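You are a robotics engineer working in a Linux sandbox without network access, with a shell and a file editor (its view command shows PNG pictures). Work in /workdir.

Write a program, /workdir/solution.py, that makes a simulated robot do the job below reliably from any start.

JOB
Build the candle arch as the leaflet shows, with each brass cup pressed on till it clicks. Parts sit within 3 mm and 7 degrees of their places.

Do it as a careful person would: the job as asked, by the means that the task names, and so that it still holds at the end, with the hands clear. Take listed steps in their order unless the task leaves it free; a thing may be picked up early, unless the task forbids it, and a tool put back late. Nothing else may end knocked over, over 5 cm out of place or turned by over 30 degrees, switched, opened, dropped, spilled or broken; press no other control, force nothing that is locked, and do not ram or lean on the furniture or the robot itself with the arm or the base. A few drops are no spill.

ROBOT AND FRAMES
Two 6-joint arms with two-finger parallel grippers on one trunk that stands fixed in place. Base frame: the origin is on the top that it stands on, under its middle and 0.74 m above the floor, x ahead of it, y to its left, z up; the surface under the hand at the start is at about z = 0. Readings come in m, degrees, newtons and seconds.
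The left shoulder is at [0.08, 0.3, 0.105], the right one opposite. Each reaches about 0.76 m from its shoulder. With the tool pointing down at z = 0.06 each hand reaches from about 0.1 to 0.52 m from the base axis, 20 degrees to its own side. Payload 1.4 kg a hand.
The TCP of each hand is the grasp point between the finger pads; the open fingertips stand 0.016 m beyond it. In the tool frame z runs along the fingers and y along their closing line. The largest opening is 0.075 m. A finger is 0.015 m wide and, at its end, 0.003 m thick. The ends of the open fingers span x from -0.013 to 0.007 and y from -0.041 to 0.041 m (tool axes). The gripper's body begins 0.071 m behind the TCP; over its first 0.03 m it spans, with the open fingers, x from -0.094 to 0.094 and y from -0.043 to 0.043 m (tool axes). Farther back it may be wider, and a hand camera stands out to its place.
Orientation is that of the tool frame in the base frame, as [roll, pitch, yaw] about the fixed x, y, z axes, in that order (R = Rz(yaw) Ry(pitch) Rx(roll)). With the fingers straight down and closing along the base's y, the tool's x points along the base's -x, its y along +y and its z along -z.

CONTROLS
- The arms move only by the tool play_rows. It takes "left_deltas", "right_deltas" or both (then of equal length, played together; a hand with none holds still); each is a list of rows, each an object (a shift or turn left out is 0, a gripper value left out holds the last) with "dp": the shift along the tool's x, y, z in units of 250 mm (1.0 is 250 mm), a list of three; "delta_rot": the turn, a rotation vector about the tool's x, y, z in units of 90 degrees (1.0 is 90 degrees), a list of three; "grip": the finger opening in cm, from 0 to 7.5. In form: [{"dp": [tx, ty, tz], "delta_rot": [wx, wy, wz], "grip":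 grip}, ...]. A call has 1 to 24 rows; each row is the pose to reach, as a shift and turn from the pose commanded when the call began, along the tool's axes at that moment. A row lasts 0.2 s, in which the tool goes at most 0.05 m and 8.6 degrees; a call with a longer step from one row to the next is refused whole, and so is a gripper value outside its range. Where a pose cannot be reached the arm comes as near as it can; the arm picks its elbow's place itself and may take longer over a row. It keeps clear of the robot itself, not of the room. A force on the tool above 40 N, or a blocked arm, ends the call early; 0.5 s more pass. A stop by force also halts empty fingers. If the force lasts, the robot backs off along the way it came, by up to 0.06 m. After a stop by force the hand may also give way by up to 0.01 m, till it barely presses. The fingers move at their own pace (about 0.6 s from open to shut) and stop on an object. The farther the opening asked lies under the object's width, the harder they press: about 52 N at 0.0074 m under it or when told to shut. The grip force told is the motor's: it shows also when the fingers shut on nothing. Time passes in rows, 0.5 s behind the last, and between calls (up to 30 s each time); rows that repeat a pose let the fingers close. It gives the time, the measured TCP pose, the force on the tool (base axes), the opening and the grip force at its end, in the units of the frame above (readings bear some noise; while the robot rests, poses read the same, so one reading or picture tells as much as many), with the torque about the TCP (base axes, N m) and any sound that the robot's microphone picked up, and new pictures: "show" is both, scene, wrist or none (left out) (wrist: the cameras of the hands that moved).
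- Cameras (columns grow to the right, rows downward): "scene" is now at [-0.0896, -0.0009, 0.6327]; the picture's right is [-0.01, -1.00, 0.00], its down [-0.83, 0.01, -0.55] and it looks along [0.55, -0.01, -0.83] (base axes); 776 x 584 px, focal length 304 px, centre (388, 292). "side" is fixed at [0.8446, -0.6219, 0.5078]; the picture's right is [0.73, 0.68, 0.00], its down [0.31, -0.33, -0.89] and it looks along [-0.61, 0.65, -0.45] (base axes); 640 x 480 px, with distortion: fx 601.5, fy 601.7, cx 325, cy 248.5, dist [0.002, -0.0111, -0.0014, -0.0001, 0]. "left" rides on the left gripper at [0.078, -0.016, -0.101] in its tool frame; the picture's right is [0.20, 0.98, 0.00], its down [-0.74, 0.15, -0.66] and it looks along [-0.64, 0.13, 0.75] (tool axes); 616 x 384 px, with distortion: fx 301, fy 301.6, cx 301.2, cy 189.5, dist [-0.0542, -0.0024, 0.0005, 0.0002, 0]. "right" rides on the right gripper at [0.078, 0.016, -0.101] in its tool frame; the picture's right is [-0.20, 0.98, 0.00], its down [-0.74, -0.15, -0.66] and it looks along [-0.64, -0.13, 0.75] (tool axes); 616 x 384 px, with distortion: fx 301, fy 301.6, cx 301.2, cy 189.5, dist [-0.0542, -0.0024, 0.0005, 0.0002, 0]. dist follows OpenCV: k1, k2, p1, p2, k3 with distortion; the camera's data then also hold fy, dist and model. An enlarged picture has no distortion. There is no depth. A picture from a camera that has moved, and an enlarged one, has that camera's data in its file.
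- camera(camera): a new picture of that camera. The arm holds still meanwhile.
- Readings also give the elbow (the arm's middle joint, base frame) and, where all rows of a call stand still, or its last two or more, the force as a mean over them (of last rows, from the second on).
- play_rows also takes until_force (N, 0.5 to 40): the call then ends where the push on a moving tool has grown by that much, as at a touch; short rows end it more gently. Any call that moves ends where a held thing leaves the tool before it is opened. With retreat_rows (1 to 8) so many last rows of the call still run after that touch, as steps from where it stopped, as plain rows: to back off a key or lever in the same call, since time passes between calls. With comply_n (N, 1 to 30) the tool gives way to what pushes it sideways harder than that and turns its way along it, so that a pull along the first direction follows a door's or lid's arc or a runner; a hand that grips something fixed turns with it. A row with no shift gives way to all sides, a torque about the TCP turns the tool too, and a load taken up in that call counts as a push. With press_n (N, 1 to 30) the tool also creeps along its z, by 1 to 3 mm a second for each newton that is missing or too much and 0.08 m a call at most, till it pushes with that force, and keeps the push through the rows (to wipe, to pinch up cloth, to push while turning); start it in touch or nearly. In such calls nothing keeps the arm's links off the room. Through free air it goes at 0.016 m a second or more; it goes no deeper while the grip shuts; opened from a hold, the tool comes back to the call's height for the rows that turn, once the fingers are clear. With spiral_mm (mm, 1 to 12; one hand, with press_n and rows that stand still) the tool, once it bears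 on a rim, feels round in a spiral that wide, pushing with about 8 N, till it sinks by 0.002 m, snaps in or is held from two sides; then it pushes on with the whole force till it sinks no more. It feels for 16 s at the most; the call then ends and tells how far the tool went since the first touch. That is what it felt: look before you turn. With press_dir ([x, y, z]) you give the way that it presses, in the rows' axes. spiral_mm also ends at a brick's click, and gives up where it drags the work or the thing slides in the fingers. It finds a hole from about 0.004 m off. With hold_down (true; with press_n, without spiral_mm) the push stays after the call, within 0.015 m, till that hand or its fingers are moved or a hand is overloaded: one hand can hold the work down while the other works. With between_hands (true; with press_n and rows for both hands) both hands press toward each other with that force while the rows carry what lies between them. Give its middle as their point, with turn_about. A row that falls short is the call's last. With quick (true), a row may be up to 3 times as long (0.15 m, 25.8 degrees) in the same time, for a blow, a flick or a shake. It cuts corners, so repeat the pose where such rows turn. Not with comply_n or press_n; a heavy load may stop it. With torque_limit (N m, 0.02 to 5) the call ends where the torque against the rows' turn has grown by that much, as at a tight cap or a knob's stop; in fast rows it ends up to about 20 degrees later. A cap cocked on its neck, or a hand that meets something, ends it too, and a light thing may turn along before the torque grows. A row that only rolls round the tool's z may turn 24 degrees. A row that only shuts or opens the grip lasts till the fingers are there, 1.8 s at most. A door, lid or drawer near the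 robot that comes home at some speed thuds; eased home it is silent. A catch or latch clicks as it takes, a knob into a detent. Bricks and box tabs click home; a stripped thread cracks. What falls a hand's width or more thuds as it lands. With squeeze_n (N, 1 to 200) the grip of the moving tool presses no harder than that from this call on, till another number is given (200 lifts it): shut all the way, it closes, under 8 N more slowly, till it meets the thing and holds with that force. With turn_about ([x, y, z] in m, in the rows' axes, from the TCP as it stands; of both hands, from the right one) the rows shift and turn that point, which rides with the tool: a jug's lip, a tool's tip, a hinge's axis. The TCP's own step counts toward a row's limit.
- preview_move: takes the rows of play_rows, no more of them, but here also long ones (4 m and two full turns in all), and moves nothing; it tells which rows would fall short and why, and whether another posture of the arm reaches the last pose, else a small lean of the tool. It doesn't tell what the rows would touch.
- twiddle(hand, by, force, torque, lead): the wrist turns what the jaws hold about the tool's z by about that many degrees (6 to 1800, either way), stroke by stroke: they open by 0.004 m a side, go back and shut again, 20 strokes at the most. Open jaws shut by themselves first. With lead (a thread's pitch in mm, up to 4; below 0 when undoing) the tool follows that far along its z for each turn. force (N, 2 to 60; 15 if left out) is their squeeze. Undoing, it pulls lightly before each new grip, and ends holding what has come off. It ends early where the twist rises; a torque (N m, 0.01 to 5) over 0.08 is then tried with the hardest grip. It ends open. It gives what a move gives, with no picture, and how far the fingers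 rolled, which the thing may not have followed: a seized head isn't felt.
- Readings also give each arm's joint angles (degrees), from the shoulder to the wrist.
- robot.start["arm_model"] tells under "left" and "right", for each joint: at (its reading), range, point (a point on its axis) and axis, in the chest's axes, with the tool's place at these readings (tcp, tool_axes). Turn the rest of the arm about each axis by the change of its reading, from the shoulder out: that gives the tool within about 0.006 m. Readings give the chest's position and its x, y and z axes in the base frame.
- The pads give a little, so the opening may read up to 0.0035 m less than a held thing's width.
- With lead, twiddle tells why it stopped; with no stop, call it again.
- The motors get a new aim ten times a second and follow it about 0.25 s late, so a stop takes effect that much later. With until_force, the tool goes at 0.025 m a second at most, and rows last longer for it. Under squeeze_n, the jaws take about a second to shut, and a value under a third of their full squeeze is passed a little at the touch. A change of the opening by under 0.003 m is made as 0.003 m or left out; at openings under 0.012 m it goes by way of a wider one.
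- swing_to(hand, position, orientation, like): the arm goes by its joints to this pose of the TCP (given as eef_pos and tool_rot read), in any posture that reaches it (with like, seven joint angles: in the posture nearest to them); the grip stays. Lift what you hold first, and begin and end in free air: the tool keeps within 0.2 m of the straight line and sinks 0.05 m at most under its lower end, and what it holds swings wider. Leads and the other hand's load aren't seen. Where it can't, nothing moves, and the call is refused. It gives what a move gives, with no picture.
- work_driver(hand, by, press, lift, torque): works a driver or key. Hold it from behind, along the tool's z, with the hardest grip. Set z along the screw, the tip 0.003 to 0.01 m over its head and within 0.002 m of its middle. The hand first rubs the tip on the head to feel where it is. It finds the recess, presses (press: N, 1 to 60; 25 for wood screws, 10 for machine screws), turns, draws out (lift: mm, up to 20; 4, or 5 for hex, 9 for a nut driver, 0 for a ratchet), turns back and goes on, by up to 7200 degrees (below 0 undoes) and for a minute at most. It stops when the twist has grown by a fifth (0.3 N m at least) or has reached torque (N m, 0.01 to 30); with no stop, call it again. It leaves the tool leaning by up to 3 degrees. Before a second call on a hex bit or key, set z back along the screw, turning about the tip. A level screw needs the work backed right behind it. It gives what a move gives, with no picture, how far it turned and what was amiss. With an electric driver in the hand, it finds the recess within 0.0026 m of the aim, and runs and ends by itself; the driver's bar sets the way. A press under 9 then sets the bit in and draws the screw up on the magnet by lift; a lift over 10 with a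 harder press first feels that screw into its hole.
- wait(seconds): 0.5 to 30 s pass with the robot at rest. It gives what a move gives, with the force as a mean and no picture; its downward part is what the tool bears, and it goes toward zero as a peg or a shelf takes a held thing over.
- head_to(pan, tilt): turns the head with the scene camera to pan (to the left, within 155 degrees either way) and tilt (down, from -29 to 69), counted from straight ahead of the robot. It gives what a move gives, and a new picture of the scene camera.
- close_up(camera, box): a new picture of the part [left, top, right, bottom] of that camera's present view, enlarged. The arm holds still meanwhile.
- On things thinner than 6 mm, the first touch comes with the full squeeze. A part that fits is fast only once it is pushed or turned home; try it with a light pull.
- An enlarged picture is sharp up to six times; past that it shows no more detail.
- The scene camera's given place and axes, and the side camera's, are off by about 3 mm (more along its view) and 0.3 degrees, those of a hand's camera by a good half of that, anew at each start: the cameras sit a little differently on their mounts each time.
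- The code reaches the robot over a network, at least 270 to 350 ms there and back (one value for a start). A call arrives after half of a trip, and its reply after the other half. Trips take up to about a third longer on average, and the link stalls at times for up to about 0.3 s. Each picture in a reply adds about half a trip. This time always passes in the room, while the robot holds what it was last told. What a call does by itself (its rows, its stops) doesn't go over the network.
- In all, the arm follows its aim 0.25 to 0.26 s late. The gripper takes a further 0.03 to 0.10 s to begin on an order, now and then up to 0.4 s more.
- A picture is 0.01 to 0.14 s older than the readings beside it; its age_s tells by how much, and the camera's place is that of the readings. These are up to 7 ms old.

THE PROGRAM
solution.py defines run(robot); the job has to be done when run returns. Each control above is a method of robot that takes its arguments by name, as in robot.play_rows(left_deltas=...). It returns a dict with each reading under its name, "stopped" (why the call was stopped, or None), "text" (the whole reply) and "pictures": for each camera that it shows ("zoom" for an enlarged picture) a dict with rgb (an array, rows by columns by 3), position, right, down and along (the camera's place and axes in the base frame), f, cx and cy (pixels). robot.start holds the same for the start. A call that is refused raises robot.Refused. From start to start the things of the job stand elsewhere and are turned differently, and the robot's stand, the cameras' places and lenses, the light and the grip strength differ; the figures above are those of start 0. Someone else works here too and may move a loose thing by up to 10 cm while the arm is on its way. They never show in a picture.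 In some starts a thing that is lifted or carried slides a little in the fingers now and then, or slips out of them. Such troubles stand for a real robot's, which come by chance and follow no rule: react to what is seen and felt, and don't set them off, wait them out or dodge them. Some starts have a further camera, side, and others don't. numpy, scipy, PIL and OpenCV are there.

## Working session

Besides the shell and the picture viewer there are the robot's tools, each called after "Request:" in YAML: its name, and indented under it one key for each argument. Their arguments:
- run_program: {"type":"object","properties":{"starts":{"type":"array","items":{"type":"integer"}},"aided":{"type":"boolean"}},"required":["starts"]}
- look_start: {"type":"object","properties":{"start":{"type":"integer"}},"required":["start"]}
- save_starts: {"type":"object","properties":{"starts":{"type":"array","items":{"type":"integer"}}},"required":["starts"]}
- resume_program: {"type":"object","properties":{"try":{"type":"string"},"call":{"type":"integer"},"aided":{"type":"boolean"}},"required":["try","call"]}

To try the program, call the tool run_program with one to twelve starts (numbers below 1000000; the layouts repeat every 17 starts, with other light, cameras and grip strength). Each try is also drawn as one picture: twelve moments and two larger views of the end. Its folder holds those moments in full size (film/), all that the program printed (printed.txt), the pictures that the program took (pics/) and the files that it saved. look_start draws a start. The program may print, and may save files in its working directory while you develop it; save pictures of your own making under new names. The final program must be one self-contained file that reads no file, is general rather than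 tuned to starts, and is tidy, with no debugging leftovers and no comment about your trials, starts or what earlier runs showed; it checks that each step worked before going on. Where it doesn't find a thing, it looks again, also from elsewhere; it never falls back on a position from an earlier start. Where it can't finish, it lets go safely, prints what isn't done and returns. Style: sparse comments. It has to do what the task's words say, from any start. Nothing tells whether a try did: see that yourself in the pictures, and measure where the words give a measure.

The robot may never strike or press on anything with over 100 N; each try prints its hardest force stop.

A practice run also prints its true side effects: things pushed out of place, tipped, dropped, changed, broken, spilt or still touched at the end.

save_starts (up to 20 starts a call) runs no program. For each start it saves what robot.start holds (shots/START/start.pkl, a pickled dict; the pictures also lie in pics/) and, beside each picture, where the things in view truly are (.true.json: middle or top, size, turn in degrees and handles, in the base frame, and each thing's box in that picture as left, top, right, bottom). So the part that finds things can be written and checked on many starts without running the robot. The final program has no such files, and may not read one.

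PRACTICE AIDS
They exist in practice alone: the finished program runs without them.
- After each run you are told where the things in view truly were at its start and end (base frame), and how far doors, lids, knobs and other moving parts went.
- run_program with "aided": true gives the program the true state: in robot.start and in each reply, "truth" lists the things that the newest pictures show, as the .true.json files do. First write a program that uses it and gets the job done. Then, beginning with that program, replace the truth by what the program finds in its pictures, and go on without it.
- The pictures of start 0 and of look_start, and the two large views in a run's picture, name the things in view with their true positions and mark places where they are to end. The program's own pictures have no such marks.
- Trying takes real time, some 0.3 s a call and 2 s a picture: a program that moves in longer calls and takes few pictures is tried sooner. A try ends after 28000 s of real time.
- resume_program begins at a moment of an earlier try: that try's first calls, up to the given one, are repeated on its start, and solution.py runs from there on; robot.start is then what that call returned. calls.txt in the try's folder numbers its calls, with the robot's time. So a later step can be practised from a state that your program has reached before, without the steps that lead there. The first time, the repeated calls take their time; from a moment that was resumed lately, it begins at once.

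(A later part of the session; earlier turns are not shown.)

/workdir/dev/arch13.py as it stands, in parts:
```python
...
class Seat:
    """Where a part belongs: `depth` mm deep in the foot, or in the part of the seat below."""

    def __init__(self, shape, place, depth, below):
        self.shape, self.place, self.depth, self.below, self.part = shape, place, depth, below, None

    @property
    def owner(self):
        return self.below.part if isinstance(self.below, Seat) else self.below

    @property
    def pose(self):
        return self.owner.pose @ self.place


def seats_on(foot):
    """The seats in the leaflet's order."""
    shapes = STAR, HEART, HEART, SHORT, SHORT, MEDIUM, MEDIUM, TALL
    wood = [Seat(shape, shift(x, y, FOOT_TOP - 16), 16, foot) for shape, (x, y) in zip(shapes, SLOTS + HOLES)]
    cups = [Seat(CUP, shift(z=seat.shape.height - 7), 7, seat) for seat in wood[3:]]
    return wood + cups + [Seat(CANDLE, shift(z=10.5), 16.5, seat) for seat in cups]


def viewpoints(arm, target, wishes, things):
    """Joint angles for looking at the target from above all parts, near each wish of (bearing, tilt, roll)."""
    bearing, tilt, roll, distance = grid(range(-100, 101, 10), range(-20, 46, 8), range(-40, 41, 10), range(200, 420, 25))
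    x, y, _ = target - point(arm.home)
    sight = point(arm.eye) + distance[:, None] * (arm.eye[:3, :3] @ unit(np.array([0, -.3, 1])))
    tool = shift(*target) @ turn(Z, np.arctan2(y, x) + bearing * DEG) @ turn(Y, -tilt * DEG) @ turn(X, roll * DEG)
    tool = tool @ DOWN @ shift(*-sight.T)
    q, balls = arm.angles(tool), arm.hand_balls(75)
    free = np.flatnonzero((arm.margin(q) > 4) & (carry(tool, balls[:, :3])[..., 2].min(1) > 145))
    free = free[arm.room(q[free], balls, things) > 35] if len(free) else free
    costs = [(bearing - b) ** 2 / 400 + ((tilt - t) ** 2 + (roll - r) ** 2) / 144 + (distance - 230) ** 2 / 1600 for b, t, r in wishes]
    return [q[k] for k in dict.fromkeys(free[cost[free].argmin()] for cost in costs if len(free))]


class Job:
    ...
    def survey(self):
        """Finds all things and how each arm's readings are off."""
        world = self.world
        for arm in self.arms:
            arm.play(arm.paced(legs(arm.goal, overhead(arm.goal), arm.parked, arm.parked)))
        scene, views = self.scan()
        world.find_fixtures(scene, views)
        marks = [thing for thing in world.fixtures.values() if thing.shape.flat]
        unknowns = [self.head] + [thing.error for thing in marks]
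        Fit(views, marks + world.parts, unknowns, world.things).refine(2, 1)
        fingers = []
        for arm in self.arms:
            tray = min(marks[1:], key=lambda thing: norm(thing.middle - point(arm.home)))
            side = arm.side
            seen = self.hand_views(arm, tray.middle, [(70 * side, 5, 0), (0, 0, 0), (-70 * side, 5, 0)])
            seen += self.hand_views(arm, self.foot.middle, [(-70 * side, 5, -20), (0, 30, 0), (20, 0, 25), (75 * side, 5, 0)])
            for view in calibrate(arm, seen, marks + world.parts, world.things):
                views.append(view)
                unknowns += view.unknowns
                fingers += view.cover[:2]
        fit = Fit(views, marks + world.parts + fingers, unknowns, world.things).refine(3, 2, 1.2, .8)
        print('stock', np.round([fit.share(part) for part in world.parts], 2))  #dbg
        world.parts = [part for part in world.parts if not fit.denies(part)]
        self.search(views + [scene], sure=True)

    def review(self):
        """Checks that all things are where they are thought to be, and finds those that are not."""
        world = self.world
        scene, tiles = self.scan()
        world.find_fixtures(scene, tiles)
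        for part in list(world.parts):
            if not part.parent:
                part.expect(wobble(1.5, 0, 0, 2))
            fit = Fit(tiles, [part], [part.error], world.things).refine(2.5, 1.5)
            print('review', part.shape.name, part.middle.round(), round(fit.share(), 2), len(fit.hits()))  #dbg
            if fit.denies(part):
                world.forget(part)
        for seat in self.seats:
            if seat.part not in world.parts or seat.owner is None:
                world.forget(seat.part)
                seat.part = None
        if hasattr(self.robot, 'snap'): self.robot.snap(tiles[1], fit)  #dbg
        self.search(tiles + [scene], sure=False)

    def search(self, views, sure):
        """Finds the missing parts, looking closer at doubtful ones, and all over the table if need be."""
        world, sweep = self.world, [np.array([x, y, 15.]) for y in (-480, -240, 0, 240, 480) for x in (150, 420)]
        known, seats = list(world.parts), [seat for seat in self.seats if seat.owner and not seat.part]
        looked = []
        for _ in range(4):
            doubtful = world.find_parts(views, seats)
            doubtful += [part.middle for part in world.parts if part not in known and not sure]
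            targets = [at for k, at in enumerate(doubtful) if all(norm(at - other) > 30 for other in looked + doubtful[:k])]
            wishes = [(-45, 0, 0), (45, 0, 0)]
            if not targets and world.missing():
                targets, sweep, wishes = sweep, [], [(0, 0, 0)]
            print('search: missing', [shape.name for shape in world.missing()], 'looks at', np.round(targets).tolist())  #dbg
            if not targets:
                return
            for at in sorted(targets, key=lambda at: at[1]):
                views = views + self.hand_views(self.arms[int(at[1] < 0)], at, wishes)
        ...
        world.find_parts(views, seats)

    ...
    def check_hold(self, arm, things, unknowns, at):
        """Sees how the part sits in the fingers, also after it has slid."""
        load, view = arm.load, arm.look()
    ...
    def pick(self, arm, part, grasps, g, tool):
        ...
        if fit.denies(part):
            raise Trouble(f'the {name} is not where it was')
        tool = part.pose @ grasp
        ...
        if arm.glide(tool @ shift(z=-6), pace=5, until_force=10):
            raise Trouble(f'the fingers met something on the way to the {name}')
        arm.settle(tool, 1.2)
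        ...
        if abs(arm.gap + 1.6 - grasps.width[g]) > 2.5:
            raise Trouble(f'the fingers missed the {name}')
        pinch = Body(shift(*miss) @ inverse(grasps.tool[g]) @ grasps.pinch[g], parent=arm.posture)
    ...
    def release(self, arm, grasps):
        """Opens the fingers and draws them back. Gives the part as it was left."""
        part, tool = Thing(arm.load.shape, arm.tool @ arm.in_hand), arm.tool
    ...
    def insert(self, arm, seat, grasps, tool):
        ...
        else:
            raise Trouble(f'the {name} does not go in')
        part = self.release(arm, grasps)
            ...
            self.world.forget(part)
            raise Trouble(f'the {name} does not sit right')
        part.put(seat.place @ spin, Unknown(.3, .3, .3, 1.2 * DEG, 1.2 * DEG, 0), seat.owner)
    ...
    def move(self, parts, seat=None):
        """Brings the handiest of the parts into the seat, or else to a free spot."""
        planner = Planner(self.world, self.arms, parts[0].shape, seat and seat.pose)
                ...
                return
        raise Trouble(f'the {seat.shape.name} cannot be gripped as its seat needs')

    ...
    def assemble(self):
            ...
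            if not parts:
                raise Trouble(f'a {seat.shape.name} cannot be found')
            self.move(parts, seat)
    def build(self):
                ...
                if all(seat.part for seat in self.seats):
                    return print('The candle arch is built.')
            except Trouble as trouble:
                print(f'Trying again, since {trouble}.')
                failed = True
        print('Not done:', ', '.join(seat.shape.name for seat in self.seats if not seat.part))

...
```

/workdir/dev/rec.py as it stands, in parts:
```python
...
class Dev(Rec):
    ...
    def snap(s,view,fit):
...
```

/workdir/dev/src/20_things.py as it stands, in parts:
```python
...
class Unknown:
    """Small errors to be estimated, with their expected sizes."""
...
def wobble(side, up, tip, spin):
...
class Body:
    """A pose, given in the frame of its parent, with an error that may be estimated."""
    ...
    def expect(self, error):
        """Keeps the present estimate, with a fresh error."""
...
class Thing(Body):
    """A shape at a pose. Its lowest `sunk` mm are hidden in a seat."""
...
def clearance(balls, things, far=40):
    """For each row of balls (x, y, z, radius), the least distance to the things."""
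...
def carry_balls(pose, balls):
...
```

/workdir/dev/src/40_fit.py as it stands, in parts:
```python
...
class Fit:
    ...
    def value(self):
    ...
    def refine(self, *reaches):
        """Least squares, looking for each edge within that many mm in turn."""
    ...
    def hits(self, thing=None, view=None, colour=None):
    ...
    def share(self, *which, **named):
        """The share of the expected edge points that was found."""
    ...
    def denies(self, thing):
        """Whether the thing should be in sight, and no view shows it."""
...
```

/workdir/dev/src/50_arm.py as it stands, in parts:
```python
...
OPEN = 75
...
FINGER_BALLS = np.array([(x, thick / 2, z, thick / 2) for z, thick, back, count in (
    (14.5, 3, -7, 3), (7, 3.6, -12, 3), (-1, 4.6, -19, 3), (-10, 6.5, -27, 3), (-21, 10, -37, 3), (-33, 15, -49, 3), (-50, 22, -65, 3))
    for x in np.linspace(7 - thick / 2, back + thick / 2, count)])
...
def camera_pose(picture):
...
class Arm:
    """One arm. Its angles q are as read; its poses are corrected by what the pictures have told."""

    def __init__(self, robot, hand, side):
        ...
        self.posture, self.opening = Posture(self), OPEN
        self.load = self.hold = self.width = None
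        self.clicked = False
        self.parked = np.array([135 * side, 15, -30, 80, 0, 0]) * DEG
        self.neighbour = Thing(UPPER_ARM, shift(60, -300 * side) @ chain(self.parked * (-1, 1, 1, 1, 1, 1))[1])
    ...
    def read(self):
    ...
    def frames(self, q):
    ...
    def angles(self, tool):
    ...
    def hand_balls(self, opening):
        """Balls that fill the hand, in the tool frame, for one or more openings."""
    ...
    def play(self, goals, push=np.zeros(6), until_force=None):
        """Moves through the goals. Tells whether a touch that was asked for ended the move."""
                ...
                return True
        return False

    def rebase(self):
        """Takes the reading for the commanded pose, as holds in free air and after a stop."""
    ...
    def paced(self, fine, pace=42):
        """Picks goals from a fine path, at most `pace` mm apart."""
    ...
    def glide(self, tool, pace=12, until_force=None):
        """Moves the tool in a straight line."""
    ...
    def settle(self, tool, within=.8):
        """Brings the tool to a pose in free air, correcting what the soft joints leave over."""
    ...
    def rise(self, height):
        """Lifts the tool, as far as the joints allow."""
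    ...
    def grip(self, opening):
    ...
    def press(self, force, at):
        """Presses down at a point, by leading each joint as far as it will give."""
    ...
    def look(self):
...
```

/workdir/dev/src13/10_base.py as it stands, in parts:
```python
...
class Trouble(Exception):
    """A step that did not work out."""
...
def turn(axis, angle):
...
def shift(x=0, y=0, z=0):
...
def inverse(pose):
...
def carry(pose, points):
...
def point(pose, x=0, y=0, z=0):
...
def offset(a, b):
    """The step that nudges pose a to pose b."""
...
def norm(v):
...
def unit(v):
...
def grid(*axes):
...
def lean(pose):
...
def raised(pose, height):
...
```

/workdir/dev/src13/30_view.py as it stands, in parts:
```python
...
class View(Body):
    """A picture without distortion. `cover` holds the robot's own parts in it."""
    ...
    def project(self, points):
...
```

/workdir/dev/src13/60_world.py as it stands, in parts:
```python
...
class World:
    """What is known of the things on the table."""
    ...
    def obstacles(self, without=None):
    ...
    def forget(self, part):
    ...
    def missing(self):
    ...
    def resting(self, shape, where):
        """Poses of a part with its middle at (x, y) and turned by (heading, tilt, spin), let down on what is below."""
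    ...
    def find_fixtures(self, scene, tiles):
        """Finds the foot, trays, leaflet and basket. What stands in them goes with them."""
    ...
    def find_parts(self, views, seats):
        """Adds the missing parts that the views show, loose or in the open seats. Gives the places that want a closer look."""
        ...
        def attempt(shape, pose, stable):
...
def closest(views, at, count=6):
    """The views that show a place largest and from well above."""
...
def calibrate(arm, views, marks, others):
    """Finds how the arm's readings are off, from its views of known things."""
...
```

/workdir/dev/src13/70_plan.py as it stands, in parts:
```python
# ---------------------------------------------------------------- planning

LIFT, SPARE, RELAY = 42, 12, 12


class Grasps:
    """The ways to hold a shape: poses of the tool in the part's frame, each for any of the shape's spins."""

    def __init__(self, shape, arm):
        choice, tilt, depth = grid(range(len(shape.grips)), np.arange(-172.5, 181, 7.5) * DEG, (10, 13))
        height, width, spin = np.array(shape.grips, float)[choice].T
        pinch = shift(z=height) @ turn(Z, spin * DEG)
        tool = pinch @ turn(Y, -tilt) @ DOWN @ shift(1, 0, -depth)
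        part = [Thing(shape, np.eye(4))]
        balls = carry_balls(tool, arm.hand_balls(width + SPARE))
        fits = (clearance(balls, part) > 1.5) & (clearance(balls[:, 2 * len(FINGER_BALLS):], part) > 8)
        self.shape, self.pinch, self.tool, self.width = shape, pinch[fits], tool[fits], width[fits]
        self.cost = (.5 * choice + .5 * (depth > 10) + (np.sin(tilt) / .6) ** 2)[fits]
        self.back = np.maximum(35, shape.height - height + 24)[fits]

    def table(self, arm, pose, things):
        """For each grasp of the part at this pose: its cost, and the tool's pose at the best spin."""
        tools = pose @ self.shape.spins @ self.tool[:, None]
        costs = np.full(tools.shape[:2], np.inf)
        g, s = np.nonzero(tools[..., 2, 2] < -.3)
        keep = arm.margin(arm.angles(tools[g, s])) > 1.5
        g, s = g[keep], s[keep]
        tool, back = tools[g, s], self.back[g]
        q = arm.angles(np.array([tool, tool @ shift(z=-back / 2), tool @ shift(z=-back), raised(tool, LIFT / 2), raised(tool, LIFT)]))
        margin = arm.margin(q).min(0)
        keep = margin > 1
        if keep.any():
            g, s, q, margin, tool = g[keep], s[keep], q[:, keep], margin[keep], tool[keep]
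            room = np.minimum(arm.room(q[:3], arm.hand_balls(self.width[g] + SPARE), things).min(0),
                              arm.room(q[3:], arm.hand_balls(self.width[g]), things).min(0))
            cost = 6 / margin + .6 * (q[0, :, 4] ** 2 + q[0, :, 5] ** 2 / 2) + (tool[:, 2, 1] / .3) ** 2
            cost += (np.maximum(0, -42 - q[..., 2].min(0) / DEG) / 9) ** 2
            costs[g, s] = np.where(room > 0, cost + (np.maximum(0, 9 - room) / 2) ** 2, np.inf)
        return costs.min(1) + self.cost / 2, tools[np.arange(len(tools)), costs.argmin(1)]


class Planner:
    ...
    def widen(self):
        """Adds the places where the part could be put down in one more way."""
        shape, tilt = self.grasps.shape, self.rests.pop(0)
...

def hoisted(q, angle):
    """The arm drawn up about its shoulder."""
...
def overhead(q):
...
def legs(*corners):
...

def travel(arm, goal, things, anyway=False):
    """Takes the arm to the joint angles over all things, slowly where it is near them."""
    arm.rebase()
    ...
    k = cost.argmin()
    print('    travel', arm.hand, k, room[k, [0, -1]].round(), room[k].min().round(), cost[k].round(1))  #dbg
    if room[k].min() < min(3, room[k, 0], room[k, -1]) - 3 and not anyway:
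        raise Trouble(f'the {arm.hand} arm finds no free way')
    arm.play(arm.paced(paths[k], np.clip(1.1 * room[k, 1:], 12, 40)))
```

```bash
cd /workdir; python3 - <<'E'
p='/workdir/dev/src/70_plan.py';s=open(p).read()
head='''# ---------------------------------------------------------------- planning

LIFT, SPARE, RELAY = 42, 12, 12


class Grasps:
    """The ways to hold a shape: poses of the tool in the part's frame, each for any of the shape's spins."""

    def __init__(self, world, arms, shape):
        choice, tilt, depth = grid(range(len(shape.grips)), np.arange(-172.5, 181, 7.5) * DEG, (10, 13))
        height, width, spin = np.array(shape.grips, float)[choice].T
        pinch = shift(z=height) @ turn(Z, spin * DEG)
        tool = pinch @ turn(Y, -tilt) @ DOWN @ shift(1, 0, -depth)
        part = [Thing(shape, np.eye(4))]
        balls = carry_balls(tool, arms[0].hand_balls(width + SPARE))
        fits = (clearance(balls, part) > 1.5) & (clearance(balls[:, 2 * len(FINGER_BALLS):], part) > 8)
        self.world, self.arms, self.shape = world, arms, shape
        self.pinch, self.tool, self.width = pinch[fits], tool[fits], width[fits]
        self.cost = (.7 * choice + .5 * (depth > 10) + (np.sin(tilt) / .6) ** 2)[fits]
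        self.back = np.maximum(35, shape.height - height + 24)[fits]

    def table(self, pose, part=None):
        """For each arm and grasp of a part at this pose: the cost, and the tool's pose at the best spin."""
        tools = pose @ self.shape.spins @ self.tool[:, None]
        costs = np.array([self.costs(arm, tools, self.world.obstacles(part)) for arm in self.arms])
        return costs.min(2) + self.cost / 2, tools[np.arange(len(tools)), costs.argmin(2)]

    def costs(self, arm, tools, things):
        costs = np.full(tools.shape[:2], np.inf)
        g, s = np.nonzero(tools[..., 2, 2] < -.3)
        keep = arm.margin(arm.angles(tools[g, s])) > 1.5
        g, s = g[keep], s[keep]
        tool, back = tools[g, s], self.back[g]
        q = arm.angles(np.array([tool, tool @ shift(z=-back / 2), tool @ shift(z=-back), raised(tool, LIFT / 2), raised(tool, LIFT)]))
        margin = arm.margin(q).min(0)
        keep = margin > 1
        if keep.any():
            g, s, q, margin, tool = g[keep], s[keep], q[:, keep], margin[keep], tool[keep]
            room = np.minimum(arm.room(q[:3], arm.hand_balls(self.width[g] + SPARE / 2), things).min(0),
                              arm.room(q[3:], arm.hand_balls(self.width[g]), things).min(0))
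            cost = 6 / margin + .6 * (q[0, :, 4] ** 2 + q[0, :, 5] ** 2 / 2) + (tool[:, 2, 1] / .3) ** 2
            cost += (np.maximum(0, abs(q[..., 2]).max(0) / DEG - 42) / 9) ** 2 + (np.maximum(0, 11 - room) / 2) ** 2
            for failed in arm.failures:
                cost += 5 * np.exp(-(offset(tool, failed) ** 2 / np.repeat([30, 25 * DEG], 3) ** 2).sum(1))
            costs[g, s] = np.where(room > -2, cost, np.inf)
        return costs


class Planner:
    """Finds how to bring a part to a pose, if need be by putting it down and gripping anew. With no pose, any free spot will do."""

    def __init__(self, grasps, goal):
        self.grasps, self.world = grasps, grasps.world
        self.seat, self.stops, self.rests = None if goal is None else grasps.table(goal), [], list(grasps.shape.rests)
        if goal is None:
            self.widen()

    def free_spots(self):
        spots = np.column_stack(grid(np.arange(150, 480, 20.), np.arange(-440, 441, 20.), [20], [0]))
        room = clearance(spots[:, None], self.world.obstacles(), 75) - abs(spots[:, 1]) / 25
        chosen = []
        for k in np.argsort(-room):
            if room[k] > 25 and len(chosen) < 10 and all(norm(spots[k] - spot) > 70 for spot in chosen):
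                chosen.append(spots[k])
        return chosen

    def widen(self):
        """Adds the places where the part could be put down in one more way."""
        shape, tilt = self.grasps.shape, self.rests.pop(0)
        yaws = np.arange(8 if tilt else 4 if len(shape.spins) == 2 else 1) * 45 * DEG
        for x, y, _, _ in self.free_spots():
            self.stops += map(self.grasps.table, self.world.resting(shape, np.array([(x, y, yaw, tilt, 0) for yaw in yaws])))

    def onward(self):
        """For each arm and grasp: what is left to pay, and the stop to go to next, or -1 for the goal."""
        stops = np.reshape([costs for costs, _ in self.stops], (-1, 2, len(self.grasps.cost)))
        if self.seat is None:
            return stops.min(0), stops.argmin(0)
        left = direct = self.seat[0]
        for _ in range(3):
            options = np.concatenate([[direct], stops + (stops + left).min((1, 2), keepdims=True) + RELAY])
            left = options.min(0)
        return left, options.argmin(0) - 1

    def best(self, first):
        """Given the cost of starting with each (part, arm, grasp): the best of them, and where it takes the part."""
        while True:
            left, stop = self.onward()
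            total = first + left
            if not self.rests or total.min() < (4 if self.stops else 1.5) * RELAY:
                break
            self.widen()
        if not np.isfinite(total.min()):
            raise Trouble(f'there is no way to bring a {self.grasps.shape.name} to its place')
        part, a, g = np.unravel_index(total.argmin(), total.shape)
        print('plan', self.grasps.shape.name, self.grasps.arms[a].hand, g, 'cost', total.min().round(1), 'relay' if stop[a, g] >= 0 else 'direct')  #dbg
        _, tools = self.stops[stop[a, g]] if stop[a, g] >= 0 else self.seat
        return part, a, g, stop[a, g] < 0, tools[a, g] @ inverse(self.grasps.tool[g])


'''
s=head+s[s.index('def hoisted'):]
s=s.replace('''def travel(arm, goal, things, anyway=False):
    """Takes the arm to the joint angles over all things, slowly where it is near them."""''','''def travel(arm, goal, things, anyway=False):
    """Takes the arm to the joint angles over all things, slowly where it is near them. Tells whether there was a free way."""''')
s=s.replace('''        raise Trouble(f'the {arm.hand} arm finds no free way')
    arm.play(arm.paced(paths[k], np.clip(1.1 * room[k, 1:], 12, 40)))''','''        return False
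    arm.play(arm.paced(paths[k], np.clip(1.1 * room[k, 1:], 12, 40)))
    return True''')
s=s.replace("    print('    travel', arm.hand, k, room[k, [0, -1]].round(), room[k].min().round(), cost[k].round(1))  #dbg\n","    if room[k].min() < 8: print('    travel', arm.hand, k, room[k, [0, -1]].round(), room[k].min().round(), cost[k].round(1))  #dbg\n")
open(p,'w').write(s)
p='/workdir/dev/src/50_arm.py';s=open(p).read()
s=s.replace("""        self.load = self.hold = self.width = None
        self.clicked = False
""","""        self.load = self.hold = self.width = self.back = None
        self.clicked, self.failures = False, []
""")
open(p,'w').write(s)
E
cat > dev/src/80_job.py <<'E'
# ---------------------------------------------------------------- the job

NUDGES = (0, 0), (0, 0), (1.5, 0), (-1.5, 0), (0, 1.5), (0, -1.5)


class Seat:
    """Where a part belongs: `depth` mm deep in the foot, or in the part of the seat below."""

    def __init__(self, shape, place, depth, below):
        self.shape, self.place, self.depth, self.below = shape, place, depth, below
        self.part, self.clicked, self.presses = None, False, 0

    @property
    def owner(self):
        return self.below.part if isinstance(self.below, Seat) else self.below

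    @property
    def pose(self):
        return self.owner.pose @ self.place

    @property
    def wants_press(self):
        return self.shape is CUP and not self.clicked and self.presses < 3

    def take(self, part):
        """Takes a part for its own, if that stands in it."""
        local = inverse(self.pose) @ part.pose
        askew = len(self.shape.spins) == 2 and abs(local[1, 0]) > .15
        if part.shape is self.shape and norm(point(local)[:2]) < 3 and abs(local[2, 3]) < 2.8 and lean(local) < 6 * DEG and not askew:
            part.put(self.place, wobble(.3, .3, 1.2, 0), self.owner)
            part.sunk, self.part = self.depth * (self.shape is not CUP), part


def seats_on(foot):
    """The seats in the leaflet's order."""
    shapes = STAR, HEART, HEART, SHORT, SHORT, MEDIUM, MEDIUM, TALL
    wood = [Seat(shape, shift(x, y, FOOT_TOP - 16), 16, foot) for shape, (x, y) in zip(shapes, SLOTS + HOLES)]
    cups = [Seat(CUP, shift(z=seat.shape.height - 7), 7, seat) for seat in wood[3:]]
    return wood + cups + [Seat(CANDLE, shift(z=SAUCER_TOP), 16.5, seat) for seat in cups]


def viewpoints(arm, target, wishes, things):
    """Joint angles for looking at the target from above all parts, near each wish of (bearing, tilt, roll)."""
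    bearing, tilt, roll, distance = grid(range(-100, 101, 10), range(-20, 46, 8), range(-40, 41, 10), range(200, 420, 25))
    x, y, _ = target - point(arm.home)
    sight = point(arm.eye) + distance[:, None] * (arm.eye[:3, :3] @ unit(np.array([0, -.3, 1])))
    tool = shift(*target) @ turn(Z, np.arctan2(y, x) + bearing * DEG) @ turn(Y, -tilt * DEG) @ turn(X, roll * DEG)
    tool = tool @ DOWN @ shift(*-sight.T)
    q, balls = arm.angles(tool), arm.hand_balls(OPEN)
    free = np.flatnonzero((arm.margin(q) > 4) & (carry(tool, balls[:, :3])[..., 2].min(1) > 145))
    free = free[arm.room(q[free], balls, things) > 35] if len(free) else free
    costs = [(bearing - b) ** 2 / 400 + ((tilt - t) ** 2 + (roll - r) ** 2) / 144 + (distance - 230) ** 2 / 1600 for b, t, r in wishes]
    return [q[k] for k in dict.fromkeys(free[cost[free].argmin()] for cost in costs if len(free))]


class Job:
    def __init__(self, robot):
        self.robot = robot
        self.arms = [Arm(robot, 'left', 1), Arm(robot, 'right', -1)]
        self.world = World(self.arms)
        self.foot = self.world.fixtures[FOOT]
        self.seats = seats_on(self.foot)
        self.head, self.scene = wobble(3.5, 5, .35, .35), None
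        self.calibrated, self.attempt = False, None

    def loose(self):
        seated = [seat.part for seat in self.seats]
        return [part for part in self.world.parts if part not in seated]

    def go(self, arm, q):
        for other in self.arms:
            if other is not arm:
                self.park(other)
        return travel(arm, q, self.world.obstacles())

    def approach(self, arm, tool):
        self.attempt = arm, tool
        q = arm.angles(tool)
        if arm.margin(q) < -1 or not self.go(arm, q):
            raise Trouble(f'the {arm.hand} arm finds no free way')

    def park(self, arm):
        """Takes an arm out of the way, but with a load not off the table."""
        q = overhead([80 * DEG * arm.side]) if arm.load else arm.parked
        if abs(arm.read - q).max() > 12 * DEG:
            travel(arm, q, self.world.obstacles(), anyway=True)

    # ------------------------------------------------------------ looking

    def head_view(self, picture):
        cover = self.world.robot + [limb for arm in self.arms for limb in arm.body]
        return View(picture, np.eye(4), Unknown(0, 0, 3, .08 * DEG, .08 * DEG, 0), Body(camera_pose(picture), self.head), cover)

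    def zoom(self, at, half):
        """The head camera's view around a place, enlarged."""
        half = half * self.scene.size / self.scene.size[0]
        middle = np.clip(self.scene.project([at])[0], half, self.scene.size - half)
        box = np.r_[middle - half, middle + half].astype(int).tolist()
        return self.head_view(self.robot.close_up(camera='scene', box=box)['pictures']['zoom'])

    def scan(self):
        """Finds the fixtures with the head camera, if need be from other angles. Gives enlarged views of the table."""
        for arm in self.arms:
            self.park(arm)
        tiles = []
        for pan, tilt in (0, 57), (25, 52), (-25, 52), (0, 62):
            self.scene = self.head_view(self.robot.head_to(pan=pan, tilt=tilt)['pictures']['scene'])
            tiles += [self.zoom((270, y, 20), .38 * self.scene.f) for y in (400, 0, -400)]
            self.world.find_fixtures(self.scene, tiles)
            if not pan and self.world.lost() == []:
                return tiles
        if self.foot in self.world.lost():
            raise Trouble('the foot cannot be found')
        return tiles

    def hand_views(self, arm, target, wishes):
        arm.opening = OPEN
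        return [arm.look() for q in viewpoints(arm, target, wishes, self.world.obstacles()) if self.go(arm, q)]

    def views_of(self, at, wishes):
        return self.hand_views(self.arms[int(at[1] < 0)], at, wishes)

    def survey(self):
        """Finds all things and how each arm's readings are off."""
        world, views = self.world, self.scan()
        marks = [thing for thing in world.fixtures.values() if thing.shape.flat and thing not in world.lost()]
        unknowns, fingers = [self.head] + [thing.error for thing in marks], []
        Fit(views, marks + world.parts, unknowns, world.things).refine(2, 1)
        for arm in self.arms:
            tray = min(marks[1:] or marks, key=lambda thing: norm(thing.middle - point(arm.home)))
            side = arm.side
            seen = self.hand_views(arm, tray.middle, [(70 * side, 5, 0), (0, 0, 0), (-70 * side, 5, 0)])
            seen += self.hand_views(arm, self.foot.middle, [(-70 * side, 5, -20), (0, 30, 0), (20, 0, 25), (75 * side, 5, 0)])
            seen = calibrate(arm, seen, marks + world.parts, world.things)
            if len(seen) < 3:
                raise Trouble(f'the {arm.hand} camera does not show what is expected')
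            views += seen
            unknowns += [unknown for view in seen for unknown in view.unknowns]
            fingers += [finger for view in seen for finger in view.cover[:2]]
        fit = Fit(views, marks + world.parts + fingers, unknowns, world.things).refine(3, 2, 1.2, .8)
        print('stock', np.round([fit.share(part) for part in world.parts], 2))  #dbg
        world.parts = [part for part in world.parts if not fit.denies(part) and part.parent in marks]
        self.calibrated = True
        self.search(views, sure=True)

    def review(self):
        """Checks that all things are where they are thought to be, and finds those that are not."""
        world, views = self.world, self.scan()

        def denied(part):
            fit = Fit(closest(views, part.middle), [part], [part.error], world.things).refine(2.5, 1.5)
            print('review', part.shape.name, part.middle.round(), [(round(fit.share(part, view), 2), len(fit.hits(part, view))) for view in fit.views])  #dbg
            return fit.denies(part)
        for part in list(world.parts):
            if not part.parent:
                part.expect(wobble(1.5, 0, 0, 2))
            if denied(part):
                views += self.placed(self.views_of(part.middle, [(0, 0, 0)]))
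                if denied(part):
                    world.forget(part)
        for seat in self.seats:
            if seat.part not in world.parts or seat.owner is None:
                world.forget(seat.part)
                seat.part = None
        self.search(views, sure=False)

    def placed(self, views):
        """Corrects the poses of hand views by the fixtures in them."""
        marks = [thing for thing in self.world.fixtures.values() if thing.shape.flat]
        for view in views:
            Fit([view], marks, [view.parent.error], self.world.things).refine(4, 2, 1)
        return views

    def search(self, views, sure):
        """Finds the missing parts, looking closer at doubtful ones, and all over the table if need be."""
        world, sweep = self.world, [np.array([x, y, 15.]) for y in (-480, -240, 0, 240, 480) for x in (150, 420)]
        known, looked, views = list(world.parts), [], views + [self.scene]
        for _ in range(5):
            doubtful = self.find(views)
            doubtful += [part.middle for part in self.loose() if part not in known and not sure or world.surplus(part)]
            targets = [at for k, at in enumerate(doubtful) if all(norm(at - other) > 30 for other in looked + doubtful[:k])]
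            wishes = [(-45, 0, 0), (45, 0, 0)]
            if not targets and world.missing():
                targets, sweep, wishes = sweep, [], [(0, 0, 0)]
            print('search: missing', [shape.name for shape in world.missing()], 'looks at', np.round(targets).tolist())  #dbg
            if not targets:
                return
            for at in sorted(targets, key=lambda at: at[1]):
                views += self.placed(self.views_of(at, wishes))
            looked += targets if len(wishes) > 1 else []
            for part in self.loose():
                if world.surplus(part) or part not in known and any(norm(part.middle - at) < 30 for at in targets):
                    world.forget(part)
        self.find(views)

    def find(self, views):
        """Adds the missing parts that the views show, to their seats if they stand in them. Gives the doubtful places."""
        def empty():
            return [seat for seat in self.seats if seat.owner and not seat.part]
        seats = empty()
        doubtful = self.world.find_parts(views, seats)
        for seat in seats:
            for part in self.loose():
                seat.take(part)
        return doubtful if empty() == seats else self.find(views)

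    def align(self, arm, at, part=None):
        """Fits what stands around a place, and the held part, to a view from the hand and one from the head."""
        world, views = self.world, [arm.look(), self.zoom(at, 72)]
        things = [thing for thing in world.things if thing.shape.colour != 'other' and norm(thing.middle - at) < 100 + thing.shape.size]
        for thing in things:
            if not thing.parent and thing is not part:
                thing.expect(wobble(1.5, 0, 0, .4))
        unknowns = [arm.posture.error, views[1].error] + [unknown for thing in things for unknown in thing.unknowns]
        if arm.load:
            Fit(views, things, unknowns, world.things + [arm.load]).refine(4, 2)
            self.check_hold(arm, views)
            things, unknowns = things + [arm.load], unknowns + [arm.hold.error]
        fit = Fit(views, things, unknowns, world.things).refine(*() if arm.load else (4, 2.5), 1.5, 1, .7)
        if hasattr(self.robot, 'snap'): self.robot.snap(self, arm, fit, at)  #dbg
        return fit

    def check_hold(self, arm, views):
        """Sees how the part sits in the fingers, also after it has slid."""
        hold, load = arm.hold, arm.load
        hold.expect(Unknown(2, .6, 2.5, .8 * DEG, 3 * DEG, .8 * DEG * (len(load.shape.spins) == 2)))
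        near = Fit(views, [load], [hold.error], self.world.things).refine(4, 2.5, 1.5, 1)
        error = hold.error
        hold.put(hold.base, Unknown(3.5, .6, 7, .8 * DEG, 10 * DEG, 0), hold.parent)
        far = Fit(views, [load], [hold.error], self.world.things).search(5, 2.5).refine(3, 2, 1.5, 1)
        print('  hold near', round(near.share(), 2), (error.value / (1, 1, 1, DEG, DEG, DEG)).round(1), 'far', round(far.share(), 2), (hold.error.value / (1, 1, 1, DEG, DEG, DEG)).round(1))  #dbg
        if far.share() < near.share() + .05:
            hold.put(hold.base, error, hold.parent)

    # ------------------------------------------------------------ handling

    def seize(self, arm, part, tool, width, back):
        """Shuts the fingers on a part. Gives the tool's pose for that, as the last look has it."""
        name, grasp, arm.width, arm.back = part.shape.name, inverse(part.pose) @ tool, width, back
        spares = np.linspace(SPARE / 2, SPARE, 4)
        q = arm.angles(tool @ shift(z=[[0], [-back / 2]]))
        room = arm.room(np.repeat(q, 4, 1), arm.hand_balls(width + spares), self.world.obstacles(part)).min(0)
        arm.opening = width + spares[(np.minimum(room, spares / 2) + spares / 100).argmax()]
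        self.approach(arm, tool @ shift(z=-back))
        if not part.parent:
            part.expect(wobble(2, .5, 1, 4 * (lean(part.pose) > .15)))
        before = part.middle  #dbg
        fit = self.align(arm, part.middle, part)
        print('seize', name, part.middle.round(1), 'moved', (part.middle - before).round(1), 'share', [round(fit.share(part, view), 2) for view in fit.views], 'q', (arm.read / DEG).round(), 'open', arm.opening - width)  #dbg
        if fit.denies(part):
            raise Trouble(f'the {name} is not where it was')
        tool = part.pose @ grasp
        arm.settle(tool @ shift(z=-back), 1.5)
        if arm.glide(tool @ shift(z=-6), 5, until_force=16) and norm(offset(arm.tool, tool)[:3]) > 11:
            raise Trouble(f'the fingers met something on the way to the {name}')
        arm.settle(tool, 1.2)
        reached = arm.tool
        arm.grip(0)
        print('  gap', round(arm.gap, 1), 'miss', point(inverse(reached) @ tool).round(1), 'force', arm.force)  #dbg
        if abs(arm.gap + 1.6 - width) > 2.5:
            self.world.forget(part if not part.parent else None)
            raise Trouble(f'the fingers missed the {name}')
        return point(inverse(reached) @ tool)

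    def pick(self, arm, part, grasps, g, tool):
        x, _, z = self.seize(arm, part, tool, grasps.width[g], grasps.back[g])
        self.world.forget(part)
        pinch = Body(shift(x, 0, z) @ inverse(grasps.tool[g]) @ grasps.pinch[g], parent=arm.posture)
        arm.hold = Body(np.eye(4), parent=pinch)
        arm.load = Thing(part.shape, inverse(grasps.pinch[g]), parent=arm.hold)
        arm.rise(LIFT)

    def let_go(self, arm):
        """Opens the fingers and draws them back."""
        arm.load = None
        arm.grip(arm.width + 4)
        arm.grip(arm.width + SPARE)
        arm.rebase()
        away = arm.tool @ shift(z=-arm.back)
        if arm.margin(arm.angles(away)) > -1:
            arm.glide(away)
        else:
            arm.rise(LIFT)

    def leave(self, arm, pose, sunk=0):
        """Lets go of the held part, and sees how it has come to rest near that pose."""
        part = Thing(arm.load.shape, pose, Unknown(1, 1, 3, 2.5 * DEG, 2.5 * DEG, 0), sunk=sunk)
        self.world.parts.append(part)
        self.let_go(arm)
        fit = self.align(arm, part.middle, part)
        print('  left', [round(fit.share(part, view), 2) for view in fit.views], round(fit.share(part, colour='beech'), 2), (part.error.value / (1, 1, 1, DEG, DEG, DEG)).round(1), 'foot', self.foot.error.value[:2].round(1))  #dbg
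        if fit.denies(part):
            self.world.forget(part)
            raise Trouble(f'the {part.shape.name} did not stay where it was put')
        return part

    def insert(self, arm, seat, pose):
        spin, name = inverse(seat.pose) @ pose, seat.shape.name

        def over(height, x=0, y=0):
            return seat.pose @ spin @ shift(x, y, height) @ inverse(arm.in_hand)

        def height():
            return point(inverse(seat.pose) @ arm.tool @ arm.in_hand)[2]

        def aim():
            fit = self.align(arm, point(seat.pose, z=seat.depth + 20))
            print('aim', name, 'share', [[round(fit.share(t, view), 2) for view in fit.views] for t in (arm.load, seat.owner, self.foot)], 'hold', (arm.hold.error.value / (1, 1, 1, DEG, DEG, DEG)).round(1), 'foot', self.foot.error.value[:2].round(1), 'at', point(inverse(seat.pose) @ arm.tool @ arm.in_hand).round(1), 'q', (arm.read / DEG).round())  #dbg
            for thing in (seat.owner, arm.load):
                if fit.denies(thing):
                    raise Trouble(f'the {thing.shape.name} is not where it was')
            q = arm.angles(np.array([over(0), over(seat.depth)]))
            if arm.margin(q).min() < -.5 or arm.room(q, arm.hand_balls(arm.width), self.world.obstacles()).min() < -3:
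                raise Trouble(f'the {name} sits badly in the fingers')

        def goes_in():
            arm.rebase()
            arm.glide(raised(arm.tool, seat.depth - 7 - height()), 1.5, until_force=5)
            print('  entered', point(inverse(seat.pose) @ arm.tool @ arm.in_hand).round(1), arm.force)  #dbg
            if height() > seat.depth - 4:
                return False
            for force in (7, 10):
                if height() > 1.5:
                    arm.glide(raised(arm.frames(arm.goal)[-1], -height() - 4), 2.5, until_force=force)
                    print('  down', point(inverse(seat.pose) @ arm.tool @ arm.in_hand).round(1), arm.force)  #dbg
            return height() < 6
        self.approach(arm, over(LIFT))
        aim()
        for nudge in NUDGES:
            arm.settle(over(seat.depth + 9), 1.2)
            aim()
            # A cup is let slide onto its peg; the other parts are led into their holes.
            arm.settle(over(seat.depth + (1.5 if seat.shape is CUP else 3.5), *nudge), .7)
            print('  above', point(inverse(seat.pose) @ arm.tool @ arm.in_hand).round(1), arm.force)  #dbg
            if seat.shape is CUP or goes_in():
                break
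            arm.rise(seat.depth + 9 - height())
        else:
            raise Trouble(f'the {name} does not go in')
        seat.clicked, seat.presses, arm.clicked = False, 0, False
        seat.take(self.leave(arm, seat.pose @ spin, seat.depth * (seat.shape is not CUP)))
        if not seat.part:
            raise Trouble(f'the {name} does not sit right')
        seat.clicked = arm.clicked

    def fasten(self, seat):
        """Grips a cup on its peg, with the fingertips at its saucer, and presses until it clicks."""
        grasps = Grasps(self.world, self.arms, CUP)
        costs, tools = grasps.table(seat.part.pose, seat.part)
        costs[:, grasps.pinch[:, 2, 3] < SAUCER_TOP] = np.inf
        a, g = np.unravel_index(costs.argmin(), costs.shape)
        if not np.isfinite(costs[a, g]):
            raise Trouble('a cup is out of reach')
        arm, tips = self.arms[a], carry(grasps.tool[g], FINGER_ENDS)[:, 2].min()
        arm.clicked = False
        try:
            self.seize(arm, seat.part, raised(tools[a, g], SAUCER_TOP + .7 - tips), grasps.width[g], grasps.back[g])
            start = arm.tool
            for force in range(12, 49, 6):
                if arm.clicked or abs(arm.force[2]) > 33 or norm(offset(start, arm.tool)[:2]) > 6:
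                    break
                arm.press(force, point(seat.pose))
                print('  press', force, offset(start, arm.tool)[:3].round(1), arm.force)  #dbg
            seat.presses += 1
            arm.press(0, point(seat.pose))
            self.let_go(arm)
        finally:
            seat.clicked = arm.clicked
        if seat.wants_press:
            raise Trouble('a cup did not click')

    def put_down(self, arm, pose):
        self.approach(arm, raised(pose, LIFT) @ inverse(arm.in_hand))
        seen = not self.align(arm, point(pose, z=20)).denies(arm.load)
        tool = pose @ inverse(arm.in_hand)
        if arm.margin(arm.angles(tool)) < -1:
            raise Trouble(f'the {arm.load.shape.name} sits badly in the fingers')
        arm.settle(raised(tool, 6 if seen else LIFT), 1.5)
        arm.glide(raised(tool, -6), 1.5, until_force=4)
        print('put down', (offset(pose, arm.tool @ arm.in_hand) / (1, 1, 1, DEG, DEG, DEG)).round(1), point(pose).round(), round(lean(pose) / DEG), arm.force)  #dbg
        return self.leave(arm, pose)

    def move(self, parts, seat=None):
        """Brings the handiest of the parts into the seat, or else to a free spot."""
        grasps = Grasps(self.world, self.arms, parts[0].shape)
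        planner = Planner(grasps, seat and seat.pose)
        for _ in range(4):
            costs, tools = zip(*(grasps.table(part.pose, part) for part in parts))
            k, a, g, direct, pose = planner.best(np.array(costs))
            before = seat and seat.pose
            self.pick(self.arms[a], parts[k], grasps, g, tools[k][a, g])
            if direct:
                return self.insert(self.arms[a], seat, seat.pose @ inverse(planner.goal) @ pose)
            parts = [self.put_down(self.arms[a], pose)]
            if not seat:
                return
        raise Trouble(f'the {seat.shape.name} cannot be gripped as its seat needs')

    def free_hands(self):
        """Lifts the hands clear, and puts down what they still hold."""
        reading = self.robot.wait(seconds=1.5)
        for arm in self.arms:
            arm.reading = reading
            arm.rebase()
            if arm.load and arm.gap < arm.width - 6:
                arm.load = None
            if not arm.load and not arm.opening:
                arm.grip(arm.gap + SPARE)
            if arm.tool[2, 3] < 220:
                arm.rise(LIFT)
        for a, arm in enumerate(self.arms):
            if arm.load:
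                self.scan()
                grasps = Grasps(self.world, self.arms, arm.load.shape)
                grasps.only(inverse(arm.in_hand), arm.width, arm.back)
                first = np.where(np.arange(2) == a, 0, np.inf)[None, :, None]
                self.put_down(arm, Planner(grasps, None).best(first)[-1])

    def assemble(self):
        for seat in self.seats:
            if not seat.part:
                for part in self.loose():
                    if (abs(point(inverse(self.foot.pose), *part.middle)[:2]) < FOOT.solids[0][1][:2]).all():
                        self.move([part], seat if part.shape is seat.shape and not seat.part else None)
            if not seat.part:
                parts = [part for part in self.loose() if part.shape is seat.shape]
                if not parts:
                    raise Trouble(f'a {seat.shape.name} cannot be found')
                self.move(parts, seat)
            if seat.wants_press:
                self.fasten(seat)

    def left_to_do(self):
        return [f'{"pressing" if seat.part else "placing"} a {seat.shape.name}' for seat in self.seats
                if not seat.part or seat.shape is CUP and not seat.clicked]

    def build(self):
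        for arm in self.arms:
            arm.play(arm.paced(legs(arm.goal, overhead(arm.goal), arm.parked, arm.parked)))
        least, setbacks = len(self.seats), 0
        while setbacks < 8:
            try:
                if setbacks:
                    self.free_hands()
                self.review() if self.calibrated else self.survey()
                if all(seat.part for seat in self.seats) and not any(seat.wants_press for seat in self.seats):
                    break
                self.assemble()
                setbacks += 1
            except Trouble as trouble:
                print(f'Trying again, since {trouble}.')
                if self.attempt:
                    self.attempt[0].failures.append(self.attempt[1])
                setbacks, self.attempt = setbacks + 1, None
            if len(self.left_to_do()) < least:
                least, setbacks = len(self.left_to_do()), 1

    def finish(self):
        """Leaves both hands empty and out of the way."""
        for arm in self.arms:
            try:
                if arm.load:
                    self.free_hands()
            except Trouble:
                if arm.load:
                    arm.rebase()
                    arm.glide(raised(arm.tool, -carry(arm.tool @ arm.in_hand, arm.load.shape.points)[:, 2].min()), 5, until_force=6)
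                    self.let_go(arm)
            self.park(arm)


def run(robot):
    job = Job(robot)
    job.build()
    job.finish()
    print('Not done: ' + ', '.join(job.left_to_do()) if job.left_to_do() else 'The candle arch is built.')
E
```

```text
(no output)
```

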